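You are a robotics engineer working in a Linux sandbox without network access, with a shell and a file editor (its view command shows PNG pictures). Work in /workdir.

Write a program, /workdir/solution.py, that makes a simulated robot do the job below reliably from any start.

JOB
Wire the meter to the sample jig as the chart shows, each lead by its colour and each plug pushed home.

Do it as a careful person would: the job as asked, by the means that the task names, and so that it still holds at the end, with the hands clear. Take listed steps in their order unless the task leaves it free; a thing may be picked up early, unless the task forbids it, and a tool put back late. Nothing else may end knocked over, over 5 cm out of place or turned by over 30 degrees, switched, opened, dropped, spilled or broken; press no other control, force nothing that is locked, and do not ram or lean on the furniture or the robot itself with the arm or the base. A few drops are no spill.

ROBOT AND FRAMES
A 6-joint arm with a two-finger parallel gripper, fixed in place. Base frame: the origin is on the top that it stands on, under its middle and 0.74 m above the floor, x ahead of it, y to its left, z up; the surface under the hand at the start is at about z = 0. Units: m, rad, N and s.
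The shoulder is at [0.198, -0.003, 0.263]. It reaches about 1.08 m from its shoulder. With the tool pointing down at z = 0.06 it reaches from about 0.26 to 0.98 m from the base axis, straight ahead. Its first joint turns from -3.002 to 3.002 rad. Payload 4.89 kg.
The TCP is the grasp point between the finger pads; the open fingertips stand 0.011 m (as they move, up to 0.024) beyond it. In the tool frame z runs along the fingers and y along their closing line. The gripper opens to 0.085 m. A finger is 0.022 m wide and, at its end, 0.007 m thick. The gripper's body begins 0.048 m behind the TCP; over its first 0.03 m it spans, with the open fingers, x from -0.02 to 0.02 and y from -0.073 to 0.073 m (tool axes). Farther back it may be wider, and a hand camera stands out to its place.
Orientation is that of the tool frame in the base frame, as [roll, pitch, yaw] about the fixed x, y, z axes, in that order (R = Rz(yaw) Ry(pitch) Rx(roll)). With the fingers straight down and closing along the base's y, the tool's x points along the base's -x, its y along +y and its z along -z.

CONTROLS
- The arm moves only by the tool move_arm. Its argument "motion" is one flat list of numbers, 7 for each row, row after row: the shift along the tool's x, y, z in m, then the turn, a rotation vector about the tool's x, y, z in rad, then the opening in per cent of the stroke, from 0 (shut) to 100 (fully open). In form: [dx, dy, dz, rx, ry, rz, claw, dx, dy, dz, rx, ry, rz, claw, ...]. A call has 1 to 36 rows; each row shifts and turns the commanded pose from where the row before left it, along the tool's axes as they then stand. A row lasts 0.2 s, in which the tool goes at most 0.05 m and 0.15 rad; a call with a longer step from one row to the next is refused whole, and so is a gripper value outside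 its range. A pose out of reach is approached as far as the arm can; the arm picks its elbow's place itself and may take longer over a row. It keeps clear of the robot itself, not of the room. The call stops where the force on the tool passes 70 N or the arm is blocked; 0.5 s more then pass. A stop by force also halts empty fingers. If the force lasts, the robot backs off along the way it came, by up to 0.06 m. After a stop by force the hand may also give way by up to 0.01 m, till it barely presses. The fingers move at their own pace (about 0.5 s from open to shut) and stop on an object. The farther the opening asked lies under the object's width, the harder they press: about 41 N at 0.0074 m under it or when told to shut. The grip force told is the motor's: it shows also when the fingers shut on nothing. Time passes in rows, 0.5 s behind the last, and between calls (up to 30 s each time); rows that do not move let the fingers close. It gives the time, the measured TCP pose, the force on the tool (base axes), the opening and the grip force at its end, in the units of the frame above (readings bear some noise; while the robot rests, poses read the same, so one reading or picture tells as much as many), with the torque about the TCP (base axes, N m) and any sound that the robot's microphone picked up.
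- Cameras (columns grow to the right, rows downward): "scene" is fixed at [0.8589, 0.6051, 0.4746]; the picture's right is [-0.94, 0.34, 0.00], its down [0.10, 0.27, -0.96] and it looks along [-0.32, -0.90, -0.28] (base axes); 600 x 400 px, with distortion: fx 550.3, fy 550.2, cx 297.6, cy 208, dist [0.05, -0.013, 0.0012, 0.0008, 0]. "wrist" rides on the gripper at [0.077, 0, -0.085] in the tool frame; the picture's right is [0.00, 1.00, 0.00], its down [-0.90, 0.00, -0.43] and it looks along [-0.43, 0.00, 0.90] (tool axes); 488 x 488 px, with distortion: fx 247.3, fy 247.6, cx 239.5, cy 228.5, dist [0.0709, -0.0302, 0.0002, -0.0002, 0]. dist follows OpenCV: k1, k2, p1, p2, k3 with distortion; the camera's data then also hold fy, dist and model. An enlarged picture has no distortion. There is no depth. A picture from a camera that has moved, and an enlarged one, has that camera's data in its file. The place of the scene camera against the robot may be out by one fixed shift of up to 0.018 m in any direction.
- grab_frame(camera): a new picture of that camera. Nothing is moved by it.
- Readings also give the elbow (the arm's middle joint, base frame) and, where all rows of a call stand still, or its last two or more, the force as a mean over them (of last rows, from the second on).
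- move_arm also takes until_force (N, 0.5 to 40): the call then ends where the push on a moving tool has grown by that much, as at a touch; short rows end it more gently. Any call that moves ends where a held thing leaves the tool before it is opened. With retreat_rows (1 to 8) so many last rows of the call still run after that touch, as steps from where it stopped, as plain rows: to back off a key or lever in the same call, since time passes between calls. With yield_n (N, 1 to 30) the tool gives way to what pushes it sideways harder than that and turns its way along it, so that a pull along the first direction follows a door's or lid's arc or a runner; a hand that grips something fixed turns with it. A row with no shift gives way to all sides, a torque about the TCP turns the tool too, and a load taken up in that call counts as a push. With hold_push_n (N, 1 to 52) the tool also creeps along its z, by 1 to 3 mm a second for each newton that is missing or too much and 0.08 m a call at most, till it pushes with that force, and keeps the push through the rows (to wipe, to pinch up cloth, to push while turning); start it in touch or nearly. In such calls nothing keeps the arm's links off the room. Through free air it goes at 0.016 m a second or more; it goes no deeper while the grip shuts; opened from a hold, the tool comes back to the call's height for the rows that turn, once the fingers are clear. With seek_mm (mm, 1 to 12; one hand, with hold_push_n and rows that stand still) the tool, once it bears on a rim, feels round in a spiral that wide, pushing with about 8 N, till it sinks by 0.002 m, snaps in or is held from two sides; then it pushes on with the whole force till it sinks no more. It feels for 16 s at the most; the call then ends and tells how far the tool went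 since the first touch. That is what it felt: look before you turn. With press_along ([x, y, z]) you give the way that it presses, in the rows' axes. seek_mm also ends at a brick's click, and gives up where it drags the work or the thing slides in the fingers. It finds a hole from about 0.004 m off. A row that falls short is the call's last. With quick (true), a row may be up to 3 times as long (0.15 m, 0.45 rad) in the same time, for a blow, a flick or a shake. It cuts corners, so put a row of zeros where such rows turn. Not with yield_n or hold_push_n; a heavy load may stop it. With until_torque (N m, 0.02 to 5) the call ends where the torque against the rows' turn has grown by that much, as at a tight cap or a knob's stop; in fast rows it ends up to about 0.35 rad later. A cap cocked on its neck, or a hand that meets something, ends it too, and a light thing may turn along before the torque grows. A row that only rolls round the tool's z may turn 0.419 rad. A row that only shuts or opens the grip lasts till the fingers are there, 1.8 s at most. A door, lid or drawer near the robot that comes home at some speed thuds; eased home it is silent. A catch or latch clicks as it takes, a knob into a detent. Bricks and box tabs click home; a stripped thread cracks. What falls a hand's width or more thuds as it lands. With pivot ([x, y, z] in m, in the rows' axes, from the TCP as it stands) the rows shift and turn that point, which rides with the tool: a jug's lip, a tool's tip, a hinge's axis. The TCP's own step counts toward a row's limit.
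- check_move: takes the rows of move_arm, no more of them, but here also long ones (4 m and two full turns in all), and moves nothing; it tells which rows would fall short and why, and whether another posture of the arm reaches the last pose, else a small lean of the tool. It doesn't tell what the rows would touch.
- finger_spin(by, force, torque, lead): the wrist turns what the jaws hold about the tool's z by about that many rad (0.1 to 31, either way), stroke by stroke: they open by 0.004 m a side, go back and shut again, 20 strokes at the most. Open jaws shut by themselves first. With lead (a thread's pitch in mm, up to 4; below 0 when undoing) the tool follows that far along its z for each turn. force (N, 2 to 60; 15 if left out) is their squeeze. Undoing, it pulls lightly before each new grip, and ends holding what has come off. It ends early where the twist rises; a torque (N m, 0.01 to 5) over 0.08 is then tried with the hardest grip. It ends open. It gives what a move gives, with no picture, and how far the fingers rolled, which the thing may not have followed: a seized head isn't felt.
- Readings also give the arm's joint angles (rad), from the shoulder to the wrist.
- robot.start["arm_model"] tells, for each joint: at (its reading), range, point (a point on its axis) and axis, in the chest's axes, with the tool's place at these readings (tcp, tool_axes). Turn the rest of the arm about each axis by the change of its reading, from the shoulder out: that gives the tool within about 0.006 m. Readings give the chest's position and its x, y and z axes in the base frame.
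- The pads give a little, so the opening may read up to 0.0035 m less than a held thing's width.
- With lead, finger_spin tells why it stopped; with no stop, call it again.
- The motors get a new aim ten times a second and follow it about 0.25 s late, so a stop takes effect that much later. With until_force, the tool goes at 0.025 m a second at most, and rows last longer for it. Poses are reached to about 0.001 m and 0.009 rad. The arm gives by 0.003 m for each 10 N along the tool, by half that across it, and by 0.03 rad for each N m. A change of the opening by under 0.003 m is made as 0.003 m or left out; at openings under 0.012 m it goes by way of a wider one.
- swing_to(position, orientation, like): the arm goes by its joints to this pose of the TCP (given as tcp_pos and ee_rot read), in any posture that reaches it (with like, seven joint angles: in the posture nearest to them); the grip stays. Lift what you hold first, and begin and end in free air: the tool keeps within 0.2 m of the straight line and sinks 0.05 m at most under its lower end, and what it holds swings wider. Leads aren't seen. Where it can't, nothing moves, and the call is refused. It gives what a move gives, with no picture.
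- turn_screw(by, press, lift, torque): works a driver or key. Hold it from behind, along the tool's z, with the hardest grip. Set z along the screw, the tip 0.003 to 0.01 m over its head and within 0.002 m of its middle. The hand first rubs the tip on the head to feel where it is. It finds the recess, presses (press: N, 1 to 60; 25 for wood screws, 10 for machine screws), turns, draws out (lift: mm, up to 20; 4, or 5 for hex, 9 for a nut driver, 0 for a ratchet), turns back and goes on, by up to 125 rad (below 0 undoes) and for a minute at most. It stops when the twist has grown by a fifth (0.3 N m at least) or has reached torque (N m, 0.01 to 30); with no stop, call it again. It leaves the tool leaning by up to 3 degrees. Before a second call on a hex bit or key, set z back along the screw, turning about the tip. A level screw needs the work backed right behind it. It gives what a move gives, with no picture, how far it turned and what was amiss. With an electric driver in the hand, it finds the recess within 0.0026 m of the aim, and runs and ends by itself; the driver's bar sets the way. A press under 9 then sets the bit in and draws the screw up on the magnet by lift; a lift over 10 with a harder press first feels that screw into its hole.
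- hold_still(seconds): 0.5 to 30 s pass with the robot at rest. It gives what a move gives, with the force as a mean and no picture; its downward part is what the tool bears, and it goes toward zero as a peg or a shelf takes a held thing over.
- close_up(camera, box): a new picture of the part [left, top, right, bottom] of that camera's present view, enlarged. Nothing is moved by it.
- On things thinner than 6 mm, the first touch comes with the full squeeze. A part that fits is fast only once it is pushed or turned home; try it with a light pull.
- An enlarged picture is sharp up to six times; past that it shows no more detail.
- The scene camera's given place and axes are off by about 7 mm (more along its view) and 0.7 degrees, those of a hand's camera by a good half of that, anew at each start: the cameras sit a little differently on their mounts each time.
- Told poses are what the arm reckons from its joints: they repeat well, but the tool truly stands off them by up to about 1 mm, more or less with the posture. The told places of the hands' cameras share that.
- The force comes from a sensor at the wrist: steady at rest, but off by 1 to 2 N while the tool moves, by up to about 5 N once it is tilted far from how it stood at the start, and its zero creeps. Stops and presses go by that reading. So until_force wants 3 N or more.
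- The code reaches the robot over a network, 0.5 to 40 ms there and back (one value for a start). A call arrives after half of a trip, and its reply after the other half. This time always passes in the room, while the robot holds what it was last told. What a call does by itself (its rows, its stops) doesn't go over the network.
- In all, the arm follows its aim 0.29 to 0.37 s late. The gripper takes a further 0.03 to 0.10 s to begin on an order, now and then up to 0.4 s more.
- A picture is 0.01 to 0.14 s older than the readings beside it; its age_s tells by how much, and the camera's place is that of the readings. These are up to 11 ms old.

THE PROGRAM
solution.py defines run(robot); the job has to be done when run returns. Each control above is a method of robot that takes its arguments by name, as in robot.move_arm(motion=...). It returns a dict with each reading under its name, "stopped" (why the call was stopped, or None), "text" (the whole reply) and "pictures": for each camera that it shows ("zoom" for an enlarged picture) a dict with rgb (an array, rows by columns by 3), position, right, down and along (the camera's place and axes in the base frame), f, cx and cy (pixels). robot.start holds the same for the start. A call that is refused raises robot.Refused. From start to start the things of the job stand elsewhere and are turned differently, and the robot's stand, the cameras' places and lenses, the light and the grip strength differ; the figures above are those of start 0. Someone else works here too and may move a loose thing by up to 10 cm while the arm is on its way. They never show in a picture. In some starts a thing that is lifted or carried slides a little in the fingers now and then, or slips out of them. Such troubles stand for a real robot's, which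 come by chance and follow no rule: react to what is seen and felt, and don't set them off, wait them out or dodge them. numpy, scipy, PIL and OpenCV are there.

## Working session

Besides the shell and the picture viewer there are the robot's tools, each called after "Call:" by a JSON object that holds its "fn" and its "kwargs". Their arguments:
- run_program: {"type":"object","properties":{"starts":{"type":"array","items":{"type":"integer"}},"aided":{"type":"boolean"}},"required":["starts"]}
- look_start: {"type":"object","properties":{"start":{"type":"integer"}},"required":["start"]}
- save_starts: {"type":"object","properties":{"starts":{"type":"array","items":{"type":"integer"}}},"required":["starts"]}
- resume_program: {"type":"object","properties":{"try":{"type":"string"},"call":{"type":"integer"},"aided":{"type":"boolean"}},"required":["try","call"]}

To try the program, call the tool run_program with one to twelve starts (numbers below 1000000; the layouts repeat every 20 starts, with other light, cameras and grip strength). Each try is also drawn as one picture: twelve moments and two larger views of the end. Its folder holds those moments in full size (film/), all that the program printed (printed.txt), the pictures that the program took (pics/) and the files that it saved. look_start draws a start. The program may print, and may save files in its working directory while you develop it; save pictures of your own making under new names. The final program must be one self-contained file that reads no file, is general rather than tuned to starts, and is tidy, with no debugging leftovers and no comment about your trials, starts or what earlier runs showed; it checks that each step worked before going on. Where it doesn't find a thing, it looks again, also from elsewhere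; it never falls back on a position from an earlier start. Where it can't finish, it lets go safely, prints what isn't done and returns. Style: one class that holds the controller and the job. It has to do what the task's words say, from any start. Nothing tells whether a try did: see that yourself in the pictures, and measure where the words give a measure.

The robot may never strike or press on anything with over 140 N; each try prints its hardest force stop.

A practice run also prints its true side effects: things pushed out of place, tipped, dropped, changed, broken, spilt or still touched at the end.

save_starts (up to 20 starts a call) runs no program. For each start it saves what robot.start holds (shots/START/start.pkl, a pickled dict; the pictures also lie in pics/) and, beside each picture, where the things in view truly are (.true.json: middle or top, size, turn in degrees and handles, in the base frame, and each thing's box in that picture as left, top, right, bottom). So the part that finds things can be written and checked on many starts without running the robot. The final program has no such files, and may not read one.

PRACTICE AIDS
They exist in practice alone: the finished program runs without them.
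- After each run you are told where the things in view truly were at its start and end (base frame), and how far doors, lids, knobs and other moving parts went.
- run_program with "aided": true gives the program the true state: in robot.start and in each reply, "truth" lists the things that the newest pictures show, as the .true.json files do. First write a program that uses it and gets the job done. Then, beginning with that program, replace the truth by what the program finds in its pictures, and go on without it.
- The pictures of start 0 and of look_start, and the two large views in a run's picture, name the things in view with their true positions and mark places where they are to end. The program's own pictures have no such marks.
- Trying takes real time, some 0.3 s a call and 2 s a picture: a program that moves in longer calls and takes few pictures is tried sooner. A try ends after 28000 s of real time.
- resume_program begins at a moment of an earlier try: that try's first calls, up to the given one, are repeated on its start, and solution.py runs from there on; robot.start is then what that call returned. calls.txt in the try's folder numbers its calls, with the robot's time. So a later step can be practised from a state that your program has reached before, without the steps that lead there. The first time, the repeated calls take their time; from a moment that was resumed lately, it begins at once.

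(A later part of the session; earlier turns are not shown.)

```bash
cd /workdir && cat src/a_head.py src/b_hand.py src/b_plug.py src/b_table.py
```

```text
"""Wires a meter to a sample jig with five banana leads, as the chart behind them shows."""

from collections import namedtuple
from functools import partial
from itertools import product

import cv2
import numpy as np
from scipy import ndimage
from scipy.optimize import least_squares, linear_sum_assignment
from scipy.spatial.transform import Rotation

UP = np.array([0.0, 0.0, 1.0])
STROKE = 0.085

# The two instruments: each has a row of five ringed sockets on a level panel.
PITCH = 0.045
RING_RADIUS = 0.009
PANEL_HEIGHT = 0.0484
CASE_HALF_LENGTH = 0.1225
CASE_FRONT = 0.045  # from the row of sockets
CASE_BACK = -0.145
CLAMP_HEIGHT = 0.09


def unit(vector):
    vector = np.asarray(vector, float)
    return vector / np.maximum(np.linalg.norm(vector, axis=-1, keepdims=True), 1e-12)


def norm(vector):
    return np.linalg.norm(vector, axis=-1)


def wrap(angle):
    return (angle + np.pi) % (2 * np.pi) - np.pi


def heading(vector):
    return np.arctan2(vector[..., 1], vector[..., 0])


def level(angle):
    """The level unit vector with this heading."""
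    return np.stack([np.cos(angle), np.sin(angle), np.zeros_like(angle, dtype=float)], -1)


def dot(a, b):
    return np.sum(a * b, axis=-1)


def turned(vector, axis, angle):
    """The vector turned about a unit axis."""
    angle = np.asarray(angle)[..., None]
    along = axis * dot(axis, vector)[..., None]
    return along + (vector - along) * np.cos(angle) + np.cross(axis, vector) * np.sin(angle)


def angle_about(a, b, axis):
    """The turn about a unit axis that takes a to b."""
    return np.arctan2(dot(np.cross(a, b), axis), dot(a, b) - dot(a, axis) * dot(b, axis))


def attitude(yaw, tilt):
    """Tool axes with the camera's side toward yaw and the fingers swung that way by tilt."""
    yaw, tilt = np.broadcast_arrays(np.asarray(yaw, float), np.asarray(tilt, float))
    ahead, sin, cos = level(yaw), np.sin(tilt)[..., None], np.cos(tilt)[..., None]
    x, z = cos * ahead + sin * UP, sin * ahead - cos * UP
    return np.stack([x, np.cross(z, x), z], -1)


def project(picture, points):
    """Pixel places of points given in the base frame."""
    local = (np.asarray(points, float) - picture["position"]) @ camera_axes(picture).T
    depth = np.maximum(local[..., 2], 1e-6)
    x, y = local[..., 0] / depth, local[..., 1] / depth
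    k1, k2, p1, p2, k3 = picture.get("dist", np.zeros(5))
    r2 = np.minimum(x * x + y * y, 2.3)
    gain = 1 + r2 * (k1 + r2 * (k2 + r2 * k3))
    x, y = (x * gain + 2 * p1 * x * y + p2 * (r2 + 2 * x * x),
            y * gain + 2 * p2 * x * y + p1 * (r2 + 2 * y * y))
    return np.stack([picture["cx"] + picture["f"] * x,
                     picture["cy"] + picture.get("fy", picture["f"]) * y], -1)


def camera_axes(picture):
    return np.array([picture["right"], picture["down"], picture["along"]])


def remounted(picture, tool_axes, error):
    """The picture with its camera shifted and turned on the hand by error (six numbers)."""
    turn = Rotation.from_rotvec(tool_axes @ error[3:]).as_matrix()
    right, down, along = camera_axes(picture) @ turn.T
    return dict(picture, position=picture["position"] + tool_axes @ error[:3],
                right=right, down=down, along=along)


def read_pixels(image, pixels):
    """Values of an image on a two-dimensional array of pixel places; zero outside it."""
    pixels = np.clip(pixels, -1e4, 1e4).astype(np.float32)
    return cv2.remap(image, pixels[..., 0], pixels[..., 1], cv2.INTER_LINEAR)


def in_view(picture, points, margin=0):
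    pixels = project(picture, points)
    size = np.array(picture["rgb"].shape[1::-1])
    return np.all((pixels >= margin) & (pixels <= size - 1 - margin), axis=-1)


def plane_grid(origin, first, second, first_span, second_span, step):
    """Points of a plane, laid out as an image: rows along first, columns along second."""
    rows, columns = (np.arange(*span, step) for span in (first_span, second_span))
    return origin + rows[:, None, None] * first + columns[None, :, None] * second


def find_rings(picture, centre, reach, height):
    """Places of the socket rings that a picture shows round a centre."""
    span = (-reach, reach)
    grid = plane_grid(np.array([centre[0], centre[1], height]), *np.eye(3)[:2], span, span, 0.001)
    grey = read_pixels(picture["rgb"], project(picture, grid)).min(axis=2).astype(np.float32)
    radius = np.hypot(*np.mgrid[-16:17, -16:17]) * 0.001
    ring = ((radius < RING_RADIUS) - 0.6 * (radius < 0.0033)).astype(np.float32)
    match = cv2.matchTemplate(grey, cv2.GaussianBlur(ring, (0, 0), 1.2), cv2.TM_CCOEFF_NORMED)
    match = np.pad(match, 16)
    return grid[(match == ndimage.maximum_filter(match, 15)) & (match > 0.85)]


def fit_ring(picture, centre):
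    """The exact middle of the ring near centre, at that height; None if it isn't clearly seen."""
    centre = np.array(centre, float)
    grey = picture["rgb"].astype(np.float32).min(axis=2)
    spokes = level(np.linspace(0, 2 * np.pi, 72, endpoint=False))
    radii = np.arange(0.005, 0.014, 0.0001)
    design = np.c_[spokes[:, :2], np.ones(len(spokes))]
    for _ in range(4):
        points = centre + spokes[:, None] * radii[:, None]
        profile = read_pixels(grey, project(picture, points))
        bright, dark = np.percentile(profile[:, :10], 60), np.median(profile[:, -10:])
        if bright < 1.5 * dark + 10:
            return None
        share = np.clip(2 * (profile - dark) / (bright - dark) - 0.5, 0, 1)
        edge = radii[0] + share.sum(axis=1) * 0.0001
        weight = in_view(picture, points).all(axis=1) * (np.abs(edge - RING_RADIUS) < 0.0035) * 1.0
        usable = weight.copy()
        for _ in range(6):
            fit = np.linalg.lstsq(design * weight[:, None], edge * weight, rcond=None)[0]
            miss = edge - design @ fit
            weight = usable / (1 + (miss / 0.0002) ** 2)
        centre[:2] += fit[:2]
    good = np.mean(usable * (np.abs(miss) < 0.0003)) > 0.7 and abs(fit[2] - RING_RADIUS) < 0.0008
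    return centre if good else None


def find_rows(rings):
    """Full rows of five evenly spaced sockets among the rings."""
    rows = []
    for i, first in enumerate(rings):
        for last in rings[:i]:
            if abs(norm(last - first) - 4 * PITCH) < 0.4 * PITCH:
                row = np.linspace(first, last, 5)
                if norm(row[:, None] - rings).min(axis=1).max() < 0.004:
                    rows.append(row)
    return rows


# The hand, in tool axes.
CAMERA_PLACE = np.array([0.077, 0.0, -0.085])
SIGHT = unit([-0.17, 0.0, 1.0])  # a line of sight that passes clear of the fingers
FINGER_END = 0.024
FINGER_HALF_WIDTH = 0.011
FINGER_THICKNESS = 0.0075
ROBOT_STAND = np.array([[[-0.2, -0.2, -1], [0.22, 0.2, 0.11]]])
TRAVEL_GAP = 0.06
VIEW_GAP = 0.03


def hand_spheres(opening):
    """Spheres (x, y, z, radius) that cover the hand at a small opening."""
    pad = opening / 2
    half = [(x, pad + 0.0035, 0.020, 0.004) for x in (-0.0075, 0.0075)]
    half += [(x, pad + 0.007, z, 0.007) for x in (-0.005, 0.005) for z in (0.012, 0.002, -0.009)]
    for share in np.linspace(0, 1, 5):
        y, z = pad + 0.024 + share * (0.033 - pad), -0.027 - 0.042 * share
        half += [(x, y, z, 0.008) for x in (-0.006, 0.006)]
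    half += [(x, 0.012, z, 0.011) for x in (-0.009, 0.009) for z in (-0.028, -0.048, -0.068)]
    half += [(0, 0.026, -0.085, 0.018), (-0.042, 0.008, -0.092, 0.013), (-0.042, 0.008, -0.112, 0.013)]
    spheres = half + [(x, -y, z, r) for x, y, z, r in half]
    spheres += [(0, 0, z, 0.041) for z in (-0.125, -0.16, -0.2)]
    spheres += [(0.079, 0, -0.099, 0.021), (0.053, 0, -0.115, 0.011), (0, 0, -0.255, 0.055)]
    return np.array(spheres)


def box_distance(points, boxes):
    """Distance of points from the nearest of some boxes, each given as (low corner, high corner)."""
    over = np.maximum(boxes[:, 0] - points[..., None, :], points[..., None, :] - boxes[:, 1])
    return (norm(np.maximum(over, 0)) + np.minimum(over.max(axis=-1), 0)).min(axis=-1)



# A plug: a brass pin, a round body and a short sleeve from which the cord leaves.
PIN_LENGTH = 0.016
PIN_RADIUS = 0.002
BODY_LENGTH = 0.030
BODY_RADIUS = 0.0065
CORD_RADIUS = 0.002
GRIP_DEPTH = 0.0235  # how far behind the body's face the fingers' lower corners take it
SHOULDER_HEIGHT = 0.031  # of a plug that is home, above the panel
LEAST_DEPTH = 0.005  # a pin that has gone this far is in its socket
LOOK_HEIGHT = 0.05  # a pin this high over a socket leaves its ring in view
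LEAD_SPAN = 0.43  # a loose plug farther than this from the other's socket gets drawn along
MOST_STEPS = 36

# A lead's hue and how far it may be out, in degrees, and its least saturation.
HUES = {"red": (-3, 14, 0.3), "yellow": (54, 18, 0.33), "blue": (222, 16, 0.41), "green": (138, 28, 0.24),
        "brass": (42, 20, 0.33)}
COLOURS = ["red", "yellow", "blue", "green", "black"]


def ramp(value, middle, width):
    return np.clip((value - middle) / width + 0.5, 0, 1)


def colour_shares(rgb, white):
    """For each colour of lead, how surely each pixel has it; white is the bench top's colour."""
    smooth = cv2.GaussianBlur((rgb / white).astype(np.float32), (0, 0), 0.6)
    hue, saturation, value = cv2.split(cv2.cvtColor(smooth, cv2.COLOR_RGB2HSV))
    value /= np.percentile(value[saturation <= max(0.1, np.percentile(saturation, 10))], 80)
    shares = {}
    for colour, (own, leeway, least) in HUES.items():
        near = ramp(np.abs((hue - own + 180) % 360 - 180), leeway, -6)
        shares[colour] = near * ramp(saturation, least, 0.16) * ramp(saturation * value, 0.09, 0.06)
    shares["black"] = ramp(value, 0.54, -0.4) * ramp(saturation * value, 0.09, -0.06)
    shares["darkness"] = -3 * np.log(value + 0.6)
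    return shares


def narrow_parts(share):
    """What stands out of a millimetre map as narrow things: no shadows, no wide surfaces."""
    shade = cv2.morphologyEx(share, cv2.MORPH_OPEN, np.ones((23, 23)))
    return np.minimum(1.2 * (share - shade) / np.maximum(1 - shade, 0.4), 1)


def outline(faces, axes, eye, grow, sides=True):
    """Points round the outline of plug bodies as seen from an eye, grown by a margin."""
    faces, axes = faces[..., None, :], axes[..., None, :]
    sight = unit(faces - axes * BODY_LENGTH / 2 - eye)
    side = unit(np.cross(axes, sight))
    ahead = unit(axes - sight * dot(axes, sight)[..., None])
    bulge = np.cross(side, axes)
    bulge = bulge * np.sign(dot(bulge, ahead))[..., None]
    slant = np.abs(dot(axes, sight))[..., None]
    depths = (np.linspace(0.1, 0.9, 7) if sides else np.array([0.95]))[:, None] * BODY_LENGTH
    parts = [faces - depths * axes + way * (BODY_RADIUS + grow) * side for way in (-1, 1)]
    for way, depth, angles in ((1, 0, [-1.0, -0.75, -0.5, 0.5, 0.75, 1.0]),
                               (-1, BODY_LENGTH, [-1.1, -0.85, 0.85, 1.1])):
        sin, cos = np.sin(angles)[:, None], np.cos(angles)[:, None]
        parts.append(faces - depth * axes + BODY_RADIUS * (sin * side + way * cos * bulge)
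                     + grow * unit(slant * sin * side + way * cos * ahead))
    return np.concatenate(parts, axis=-2)


def pin_outline(faces, axes, eye, grow):
    """Points along both sides of plugs' pins as seen from an eye, grown by a margin."""
    faces, axes = faces[..., None, :], axes[..., None, :]
    side = unit(np.cross(axes, faces - eye)) * (PIN_RADIUS + grow)
    spine = faces + np.linspace(0.25, 0.8, 4)[:, None] * PIN_LENGTH * axes
    return np.concatenate([spine - side, spine + side], axis=-2)


def read_share(picture, share, points):
    return read_pixels(share, project(picture, np.array(points, ndmin=3)))


def fit_plug(pictures, colour, face, axis, spread, pin=True, sides=True):
    """Fits a plug's outline to pictures; gives its face's middle, its pin's way and the match.

    spread holds how far the first guess may be out: three shifts and three turns, as rows.
    pin and sides tell whether those parts are in view.
    """
    def posed(changes):
        motions = changes @ spread
        axes = Rotation.from_rotvec(motions[:, 3:]).apply(axis)
        return face + motions[:, :3] + (axes - axis) * BODY_LENGTH / 2, axes

    def match(changes, blur):
        poses, steps = posed(changes), []
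        for picture in pictures:
            eye = picture["position"]
            parts = {"darkness" if colour == "black" else colour: [
                outline(*poses, eye, grow, sides) for grow in (-blur, blur)]}
            if pin:
                parts["brass"] = [pin_outline(*poses, eye, grow) for grow in (-blur, blur)]
            for layer, (inside, outside) in parts.items():
                share = cv2.GaussianBlur(picture["shares"][layer], (0, 0),
                                         0.7 * blur * picture["f"] / norm(face - eye))
                steps.append(read_share(picture, share, inside) - read_share(picture, share, outside))
        steps = np.hstack(steps)
        return np.mean(steps / np.hypot(steps, 0.8), axis=1)

    random = np.random.default_rng(0)
    changes = 0.6 * random.normal(size=(2000, len(spread)))
    for blur in np.geomspace(0.002, 0.0005, 12):
        best = changes[np.argsort(0.01 * norm(changes) ** 2 - match(changes, blur))[:40]]
        steps = random.multivariate_normal(np.zeros(len(spread)), 0.5 * np.cov(best.T), (10, len(best)))
        changes = np.vstack([best, *(best + steps)])
    change = best[:10].mean(axis=0, keepdims=True)
    return *(part[0] for part in posed(change)), match(change, blur)[0]


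def find_plugs(share, brass):
    """Plugs in a millimetre map of one colour, best first: (match, body's middle, pin's way)."""
    def patch(along, across):
        return np.array([(a, b) for a in along for b in across])

    def read(image, offsets, pool=np.mean):
        places = middle + offsets[:, :1] * ways[:, None] + offsets[:, 1:] * sides[:, None]
        return pool(ndimage.map_coordinates(image, places.transpose(2, 0, 1), order=1), axis=1)

    ways = level(np.arange(72) * np.pi / 36)[:, :2]
    sides = ways[:, ::-1] * [1, -1]
    body = patch(range(-12, 13, 3), [-4.5, -2, 0, 2, 4.5])
    flanks, corners = patch(range(-12, 13, 3), [-9, 9]), patch([-18, 18], [-6.2, 6.2])
    pin, sleeve = patch([19, 22, 25], [0]), patch([-17, -19, -21], [-2.5, 0, 2.5])
    cord = [patch([distance], range(-8, 9, 2)) for distance in (-35, -42)]
    core, broad = (cv2.GaussianBlur(share, (0, 0), size) for size in (3.5, 12))
    brass = ndimage.maximum_filter(brass, 3)
    found = []
    for middle in np.argwhere((core > 0.45) & (core > 1.25 * broad))[::5]:
        shape = read(share, body) - 0.6 * read(share, flanks) - 0.4 * read(share, corners)
        if shape.max() > 0.3:
            trail = (read(share, sleeve) + sum(read(share, cut, np.max) for cut in cord) / 2) / 2
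            match = 0.65 * shape + 0.2 * read(brass, pin) + 0.15 * trail
            found.append((match.max(), middle, ways[match.argmax()]))
    plugs = []
    for plug in sorted(found, key=lambda plug: -plug[0]):
        if plug[0] > 0.5 and all(norm(plug[1] - other[1]) > 30 for other in plugs):
            plugs.append(plug)
    return plugs


# The chart: a table whose rows each join a meter label to a jig label by a coloured stripe.
ROW_SIZE = np.array([300, 60])  # a stripe's length and a row's height, in a straightened picture
LABEL_WIDTH = 146
LABEL_OFFSET = 0.031  # of the panels' labels, in front of their sockets


def find_stripes(share):
    """The left and right ends of the longest straight, roughly level stripes in a colour's share."""
    stripes = []
    for contour in cv2.findContours((share > 0.5).astype(np.uint8), cv2.RETR_EXTERNAL, cv2.CHAIN_APPROX_NONE)[0]:
        if len(contour) > 60:
            way_x, way_y, *middle = cv2.fitLine(contour, cv2.DIST_L2, 0, 0.01, 0.01).ravel()
            way = np.array([way_x, way_y]) * np.sign(way_x)
            along, across = ((contour[:, 0] - middle) @ vector for vector in (way, way[::-1] * [1, -1]))
            if way[0] > 0.7 and np.ptp(across) < 0.1 * np.ptp(along):
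                stripes.append(middle + np.outer(np.percentile(along, [1, 99]), way))
    return sorted(stripes, key=lambda ends: -norm(ends[1] - ends[0]))[:4]


def find_table(shares):
    """The colours of the chart's rows, and the mapping from its straightened table to the picture."""
    best = 0.06, None, None
    for stripes in product(*(find_stripes(shares[colour]) for colour in COLOURS[:4])):
        order = np.argsort([ends[:, 1].mean() for ends in stripes])
        ends = np.vstack([stripes[k] for k in order])
        for black in range(5):
            corners = ROW_SIZE * [(side, row) for row in range(5) if row != black for side in (0.0, 1.0)]
            mapping = cv2.findHomography(corners, ends)[0]
            if mapping is None:
                continue
            misfit = norm(table_pixels(np.linalg.inv(mapping), ends) - corners).mean() / ROW_SIZE[1]
            line = table_pixels(mapping, ROW_SIZE * np.linspace([0.1, black], [0.9, black], 20))
            darkness = read_pixels(shares["black"], line[None])
            if misfit < best[0] and np.percentile(darkness, 15) > 0.4:
                colours = [COLOURS[k] for k in order]
                best = misfit, colours[:black] + ["black"] + colours[black:], mapping
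    return best[1:]


def table_pixels(mapping, points):
    return cv2.perspectiveTransform(np.reshape(points, (1, -1, 2)).astype(float), mapping).reshape(np.shape(points))


def lettering(cell):
    """The pale lettering on a dark label, cut out and scaled so that two can be multiplied to compare them."""
    grey = cell.min(axis=2).astype(np.float32)
    ink = grey > np.percentile(grey, [30, 98]).mean()
    pieces = ndimage.label(ink)[0]
    ink &= ~np.isin(pieces, np.r_[pieces[0], pieces[-1], pieces[:, 0], pieces[:, -1]])
    if not ink.any():
        return np.zeros(32 * 32)
    left, top, width, height = cv2.boundingRect(ink.astype(np.uint8))
    glyphs = cv2.resize(grey[top:top + height, left:left + width], (32, 32), interpolation=cv2.INTER_AREA)
    glyphs = cv2.GaussianBlur(glyphs, (0, 0), 1.2).ravel()
    return unit(glyphs - glyphs.mean())


def chart_labels(picture, mapping):
    """The lettering of the chart's labels: the meter's column, then the jig's."""
    cell = np.mgrid[3:LABEL_WIDTH - 3, -38:13].T
    return np.array([[lettering(read_pixels(picture["rgb"], table_pixels(mapping, cell + [left, row * ROW_SIZE[1]])))
                      for row in range(5)] for left in (-LABEL_WIDTH, ROW_SIZE[0])])


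def pair_labels(rows, sockets):
    """For each of the chart's rows, the socket with the same label; None if that isn't clear."""
    likeness = rows @ sockets.T
    pairs = linear_sum_assignment(-likeness)
    sure = (likeness[pairs] > 0.75) & (likeness[pairs] >= np.maximum(likeness.max(axis=1), likeness.max(axis=0)[pairs[1]]))
    return pairs[1].tolist() if sure.sum() >= 4 else None
```

```bash
cd /workdir && cat src/c_arm.py src/d_move.py
```

```text
Plug = namedtuple("Plug", "colour face axis")
Grip = namedtuple("Grip", "cost place axes opening up")


class Trouble(Exception):
    """A step that didn't work out."""


class Wiring:
    """The arm's controller and the wiring job."""

    def __init__(self, robot):
        self.robot = robot
        self.reading = robot.start
        self.opening = float(np.clip(robot.start["gripper_width"], 0, STROKE))
        self.aim = self.measured()
        self.read_arm_model(robot.start)
        self.lens = robot.start["pictures"]["wrist"]
        self.mount_error = np.zeros(6)
        self.sag = np.zeros(3)
        self.white = np.full(3, 190.0)
        self.heard = ""
        self.origin, self.bench = np.zeros(3), np.eye(3)
        self.sockets = None
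        self.table_edge = None
        self.cells = self.cell_places = self.maps = self.seen_from = None
        self.plugs = {}
        self.wanted = {}
        self.seated = set()
        self.tried = []
        self.setbacks = dict.fromkeys(COLOURS, 0)

    # ------------------------------------------------------------------ kinematics

    def read_arm_model(self, start):
        model = start["arm_model"]
        joints = norm(np.array(model["axis"])) > 0.5
        chest = np.array(start["chest axes"])
        offset = self.aim[0] - np.array(model["tcp"]) @ chest
        self.home = self.aim
        self.home_angles = np.array(model["at"])[joints]
        self.limits = np.array(model["range"])[joints]
        self.joint_points = np.array(model["point"])[joints] @ chest + offset
        self.joint_axes = unit(np.array(model["axis"])[joints] @ chest)

    def forward(self, angles):
        """TCP places, tool axes and points on the joints' axes for rows of joint angles."""
        turns = np.atleast_2d(angles) - self.home_angles
        rotation, shift = np.tile(np.eye(3), (len(turns), 1, 1)), np.zeros((len(turns), 3))
        points = []
        for point, axis, turn in zip(self.joint_points, self.joint_axes, turns.T):
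            points.append(rotation @ point + shift)
            rotation = rotation @ Rotation.from_rotvec(turn[:, None] * axis).as_matrix()
            shift = points[-1] - rotation @ point
        return rotation @ self.home[0] + shift, rotation @ self.home[1], np.stack(points, 1)

    def inverse(self, places, axes):
        """Joint angles for tool poses, in the posture of the start; NaN where out of reach."""
        places, axes = np.reshape(places, (-1, 3)), np.reshape(axes, (-1, 3, 3))
        p, a = self.joint_points, self.joint_axes
        normal = a[1]
        wrist_home = p[5] + a[5] * dot(p[4] - p[5], a[5])
        wrist = places + axes @ (self.home[1].T @ (wrist_home - self.home[0])) - p[0]
        with np.errstate(invalid="ignore"):
            side = np.sign(np.cross(wrist_home - p[0], normal)[2])
            swivel = np.arccos(dot(wrist_home - p[0], normal) / norm(wrist[:, :2]))
            base = wrap(heading(wrist) + side * swivel - heading(normal))
            wrist, x, z = (turned(vector, UP, -base) for vector in (
                wrist, axes @ (self.home[1].T @ a[4]), axes @ (self.home[1].T @ a[5])))
            link = np.sign(dot(a[4], np.cross(normal, a[5]))) * unit(np.cross(normal, z))
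            span = wrist + p[0] + link * dot(p[4] - wrist_home, a[4]) - p[1]
            upper, lower, length = (norm(np.cross(vector, normal))
                                    for vector in (p[2] - p[1], p[3] - p[2], span))
            bend_home = angle_about(p[2] - p[1], p[3] - p[2], normal)
            bend = np.sign(bend_home) * np.arccos(
                (length ** 2 - upper ** 2 - lower ** 2) / (2 * upper * lower))
        lift = angle_about(p[2] - p[1], span, normal) - np.arctan2(
            lower * np.sin(bend), upper + lower * np.cos(bend))
        pitch = angle_about(a[4], link, normal)
        turns = np.stack([base * a[0, 2], lift, (bend - bend_home) * dot(a[2], normal),
                          (pitch - lift - bend + bend_home) * dot(a[3], normal),
                          angle_about(turned(a[5], normal, pitch), z, link),
                          angle_about(link, x, z)], 1)
        middle = self.limits.mean(axis=1)
        return middle + wrap(self.home_angles + turns - middle)

    def slack(self, angles):
        """How far each row of joint angles is from a limit, a stretched arm or a straight wrist."""
        room = np.minimum(angles - self.limits[:, 0], self.limits[:, 1] - angles)
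        room[:, 2] = np.minimum(room[:, 2], angles[:, 2] - self.limits[2, 0] - 0.25)
        room[:, 4] = np.minimum(room[:, 4], np.abs(angles[:, 4]) - 0.3)
        return np.nan_to_num(room.min(axis=1), nan=-1.0)

    def on_bench(self, points):
        """Points as (along the row of sockets, toward the front, above the bench top)."""
        return (points - self.origin) @ self.bench.T

    def spot(self, along, front, height=0.0):
        return self.origin + np.stack(np.broadcast_arrays(along, front, height), -1) @ self.bench

    def cases(self):
        """The two instruments as boxes on the bench."""
        return np.array([[[middle - CASE_HALF_LENGTH, CASE_BACK, -1],
                          [middle + CASE_HALF_LENGTH, CASE_FRONT, PANEL_HEIGHT]]
                         for middle in self.on_bench(self.sockets[[2, 7]])[:, 0]])

    def obstacles(self):
        """Boxes that the arm keeps out of: instruments, clamps, seated plugs and the chart's place."""
        if self.sockets is None:
            return np.array([[[-2, -2, -1], [2, 2, 0.28]]])
        cases, sockets = self.cases(), self.on_bench(self.sockets)
        boxes = [*cases, [[cases[1, 0, 0], -0.13, -1], [cases[1, 1, 0], -0.06, CLAMP_HEIGHT]],
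                 [[-0.4, -0.6, -1], [0.4, -0.15, 0.12]], [[-0.4, -0.6, -1], [0.4, -0.21, 0.28]]]
        boxes += [sockets[k] + [[-0.006, -0.006, -1], [0.006, 0.006, 0.035]] for k in self.seated]
        return np.array(boxes)

    def clearance(self, angles, opening=0.02):
        """The least gap between the arm, at each row of joint angles, and the fixed things."""
        places, axes, joints = self.forward(np.nan_to_num(angles))
        hand = hand_spheres(opening)
        forearm_end = joints[:, 3] - 0.025 * unit(joints[:, 4] - joints[:, 3])
        links = [joints[:, 3] + share * (joints[:, 4] - joints[:, 3]) for share in (-0.3, 0.1, 0.55, 1)]
        links += [forearm_end + share * (joints[:, 2] - forearm_end) for share in (0.2, 0.4)]
        points = np.concatenate([places[:, None] + hand[:, :3] @ axes.transpose(0, 2, 1),
                                 np.stack(links, 1)], 1)
        radii = np.r_[hand[:, 3], np.full(len(links), 0.05)]
        gap = np.minimum(box_distance(self.on_bench(points), self.obstacles()),
                         box_distance(points, ROBOT_STAND)) - radii
        above_table = points[..., 2] - radii - self.origin[2]
        above_table[:, :len(hand)][:, hand[:, 2] > -0.02] = np.inf
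        return np.minimum(gap, above_table).min(axis=1)

    def workable(self, places, axes, margin=0.003, opening=0.02):
        """Which of these tool poses the arm can take without touching a fixed thing."""
        angles = self.inverse(places, axes)
        good = self.slack(angles) > 0.04
        if good.any():
            good[good] = self.clearance(angles[good], opening) > margin
        return good

    # ------------------------------------------------------------------ motion

    def measured(self):
        return (np.array(self.reading["tcp_pos"], float),
                Rotation.from_euler("xyz", self.reading["ee_rot"]).as_matrix())

    def follow(self, places, axes, **options):
        """Takes the tool through these poses, a row for each; tells why it stopped early, if so."""
        for first in range(0, len(places), 36):
            motion = []
            for place, frame in zip(places[first:first + 36], axes[first:first + 36]):
                motion += [*(self.aim[1].T @ (place - self.aim[0])),
                           *Rotation.from_matrix(self.aim[1].T @ frame).as_rotvec(),
                           100 * self.opening / STROKE]
                self.aim = place, frame
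            self.reading = self.robot.move_arm(motion=[float(x) for x in motion], **options)
            self.heard += self.reading["text"] if "heard" in self.reading["text"] else ""
            if self.reading["stopped"] or "out of reach" in self.reading["text"]:
                self.aim = self.measured()
                return self.reading["stopped"] or "out of reach"
        return None

    def glide(self, place, axes=None, step=0.02, **options):
        """Moves the tool along a straight line, by at most step in each row."""
        start, frame = self.aim
        turn = Rotation.from_matrix(frame.T @ (frame if axes is None else axes)).as_rotvec()
        rows = int(max(norm(place - start) / step, norm(turn) / 0.1)) + 1
        share = np.arange(1, rows + 1)[:, None] / rows
        return self.follow(start + share * (place - start),
                           frame @ Rotation.from_rotvec(share * turn).as_matrix(), **options)

    def rest(self, rows=1):
        """Lets the arm and the fingers come to rest, and takes the pose reached as the aim."""
        self.follow([self.aim[0]] * rows, [self.aim[1]] * rows)
        self.aim = self.measured()

    def set_opening(self, opening):
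        self.opening = opening
        self.rest()

    def joint_path(self, poses, speed=1.0):
        """Joint angles, a row for each step, from the present pose through these poses."""
        keys = self.inverse([pose[0] for pose in [self.aim] + poses],
                            [pose[1] for pose in [self.aim] + poses])
        if np.isnan(keys).any():
            return None
        fine = np.concatenate([np.linspace(a, b, 24, endpoint=False)
                               for a, b in zip(keys, keys[1:])] + [keys[-1:]])
        places, axes, _ = self.forward(fine)
        turns = Rotation.from_matrix(axes[:-1].transpose(0, 2, 1) @ axes[1:]).magnitude()
        effort = np.maximum(norm(np.diff(places, axis=0)) / 0.045, turns / 0.135) / speed
        done = np.r_[0, np.cumsum(effort + 1e-9)]
        pace = np.ones(int(done[-1]) + 3)
        pace[[0, -1]] = 0.4
        marks = np.cumsum(pace) * done[-1] / pace.sum()
        return np.stack([np.interp(marks, done, column) for column in fine.T], 1)

    def run_path(self, angles):
        places, axes, _ = self.forward(angles)
        return self.follow(places, axes)

    def travel(self, place, axes):
        """Goes to a pose over the top of whatever stands in the way."""
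        best = None
        for height in (0.0, 0.2, 0.26, 0.33, 0.42):
            vias = [self.raised(pose, height) for pose in (self.aim, (place, axes))]
            angles = self.joint_path(vias + [(place, axes)])
            if angles is None:
                continue
            gaps = self.clearance(angles)
            tips = self.forward(angles)[0]
            away = np.minimum(norm(tips - self.aim[0]), norm(tips - place))
            need = np.minimum(min(gaps[0], gaps[-1], 0.02) - 0.005 + 0.6 * away, TRAVEL_GAP)
            shortfall = np.max(need - gaps)
            if best is None or shortfall < best[0]:
                best = shortfall, angles, gaps.min()
            if shortfall <= 0:
                break
        if best is None or (best[0] > 0 and best[2] < 0):
            raise Trouble("there is no free way for the arm")
        if self.run_path(best[1]):
            raise Trouble("the arm was stopped on its way")

    def raised(self, pose, height):
        """The pose lifted to a height, and drawn in toward the base as far as reach demands."""
        place, axes = pose
        lifted = np.array([place[0], place[1], max(place[2], height)])
        inward = unit((self.joint_points[0] - place) * [1, 1, 0])
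        options = lifted + np.arange(0, 0.2, 0.02)[:, None] * inward
        good = self.slack(self.inverse(options, [axes] * len(options))) > -0.1
        return (options[good.argmax()] if good.any() and height > place[2] else place), axes

    # ------------------------------------------------------------------ looking

    def snapshot(self, points=None):
        """A wrist picture, enlarged round the points if some are given."""
        axes = self.measured()[1]
        if points is None:
            picture = self.robot.grab_frame(camera="wrist")["pictures"]["wrist"]
        else:
            size = np.array(self.lens["rgb"].shape[1::-1])
            pixels = project(self.expected_view(), points)
            half = np.clip(np.ptp(pixels, axis=0).max() / 2, size.min() / 12, size.min() / 2)
            middle = np.clip((pixels.min(axis=0) + pixels.max(axis=0)) / 2, half, size - half)
            box = [float(x) for x in np.r_[middle - half, middle + half]]
            picture = self.robot.close_up(camera="wrist", box=box)["pictures"]["zoom"]
        picture = remounted(picture, axes, self.mount_error)
        self.sag = picture["position"] - self.expected_view()["position"]
        return picture

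    def hand(self):
        """The tool's pose by the last picture's reckoning, which differs a little with the posture."""
        place, axes = self.measured()
        return place + self.sag, axes

    def close_look(self, centre, reach):
        """An enlarged picture of what lies round a point, with the shares of the leads' colours."""
        picture = self.snapshot(centre + reach * np.vstack([self.bench[:2], -self.bench[:2]]))
        return dict(picture, shares=colour_shares(picture["rgb"], self.white))

    def expected_view(self):
        """The wrist camera's data for the present pose."""
        place, axes = self.measured()
        turn = axes @ self.home[1].T
        right, down, along = camera_axes(self.lens) @ turn.T
        view = dict(self.lens, position=place + turn @ (self.lens["position"] - self.home[0]),
                    right=right, down=down, along=along)
        return remounted(view, axes, self.mount_error)

    def view_from(self, target, distance, direction, yaw=None):
        """Brings the wrist camera to look at a target from about this direction and distance."""
        yaws, tilts = (grid.ravel() for grid in np.meshgrid(
            np.arange(32) * np.pi / 16, np.arange(-0.6, 1.0, 0.1)))
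        axes = attitude(yaws, tilts)
        sights = axes @ SIGHT
        for reach in distance * np.array([1.0, 1.25, 1.55]):
            places = target - reach * sights - axes @ CAMERA_PLACE
            cost = 4 * norm(sights + unit(direction))
            cost += 0.1 * norm(self.inverse(places, axes) - self.inverse(*self.aim))
            if yaw is not None:
                cost += np.abs(wrap(yaws - yaw))
            good = self.workable(places, axes, VIEW_GAP)
            if good.any() and cost[good].min() < 2.5:
                best = np.flatnonzero(good)[cost[good].argmin()]
                self.travel(places[best], axes[best])
                self.rest()
                return True
        return False
```

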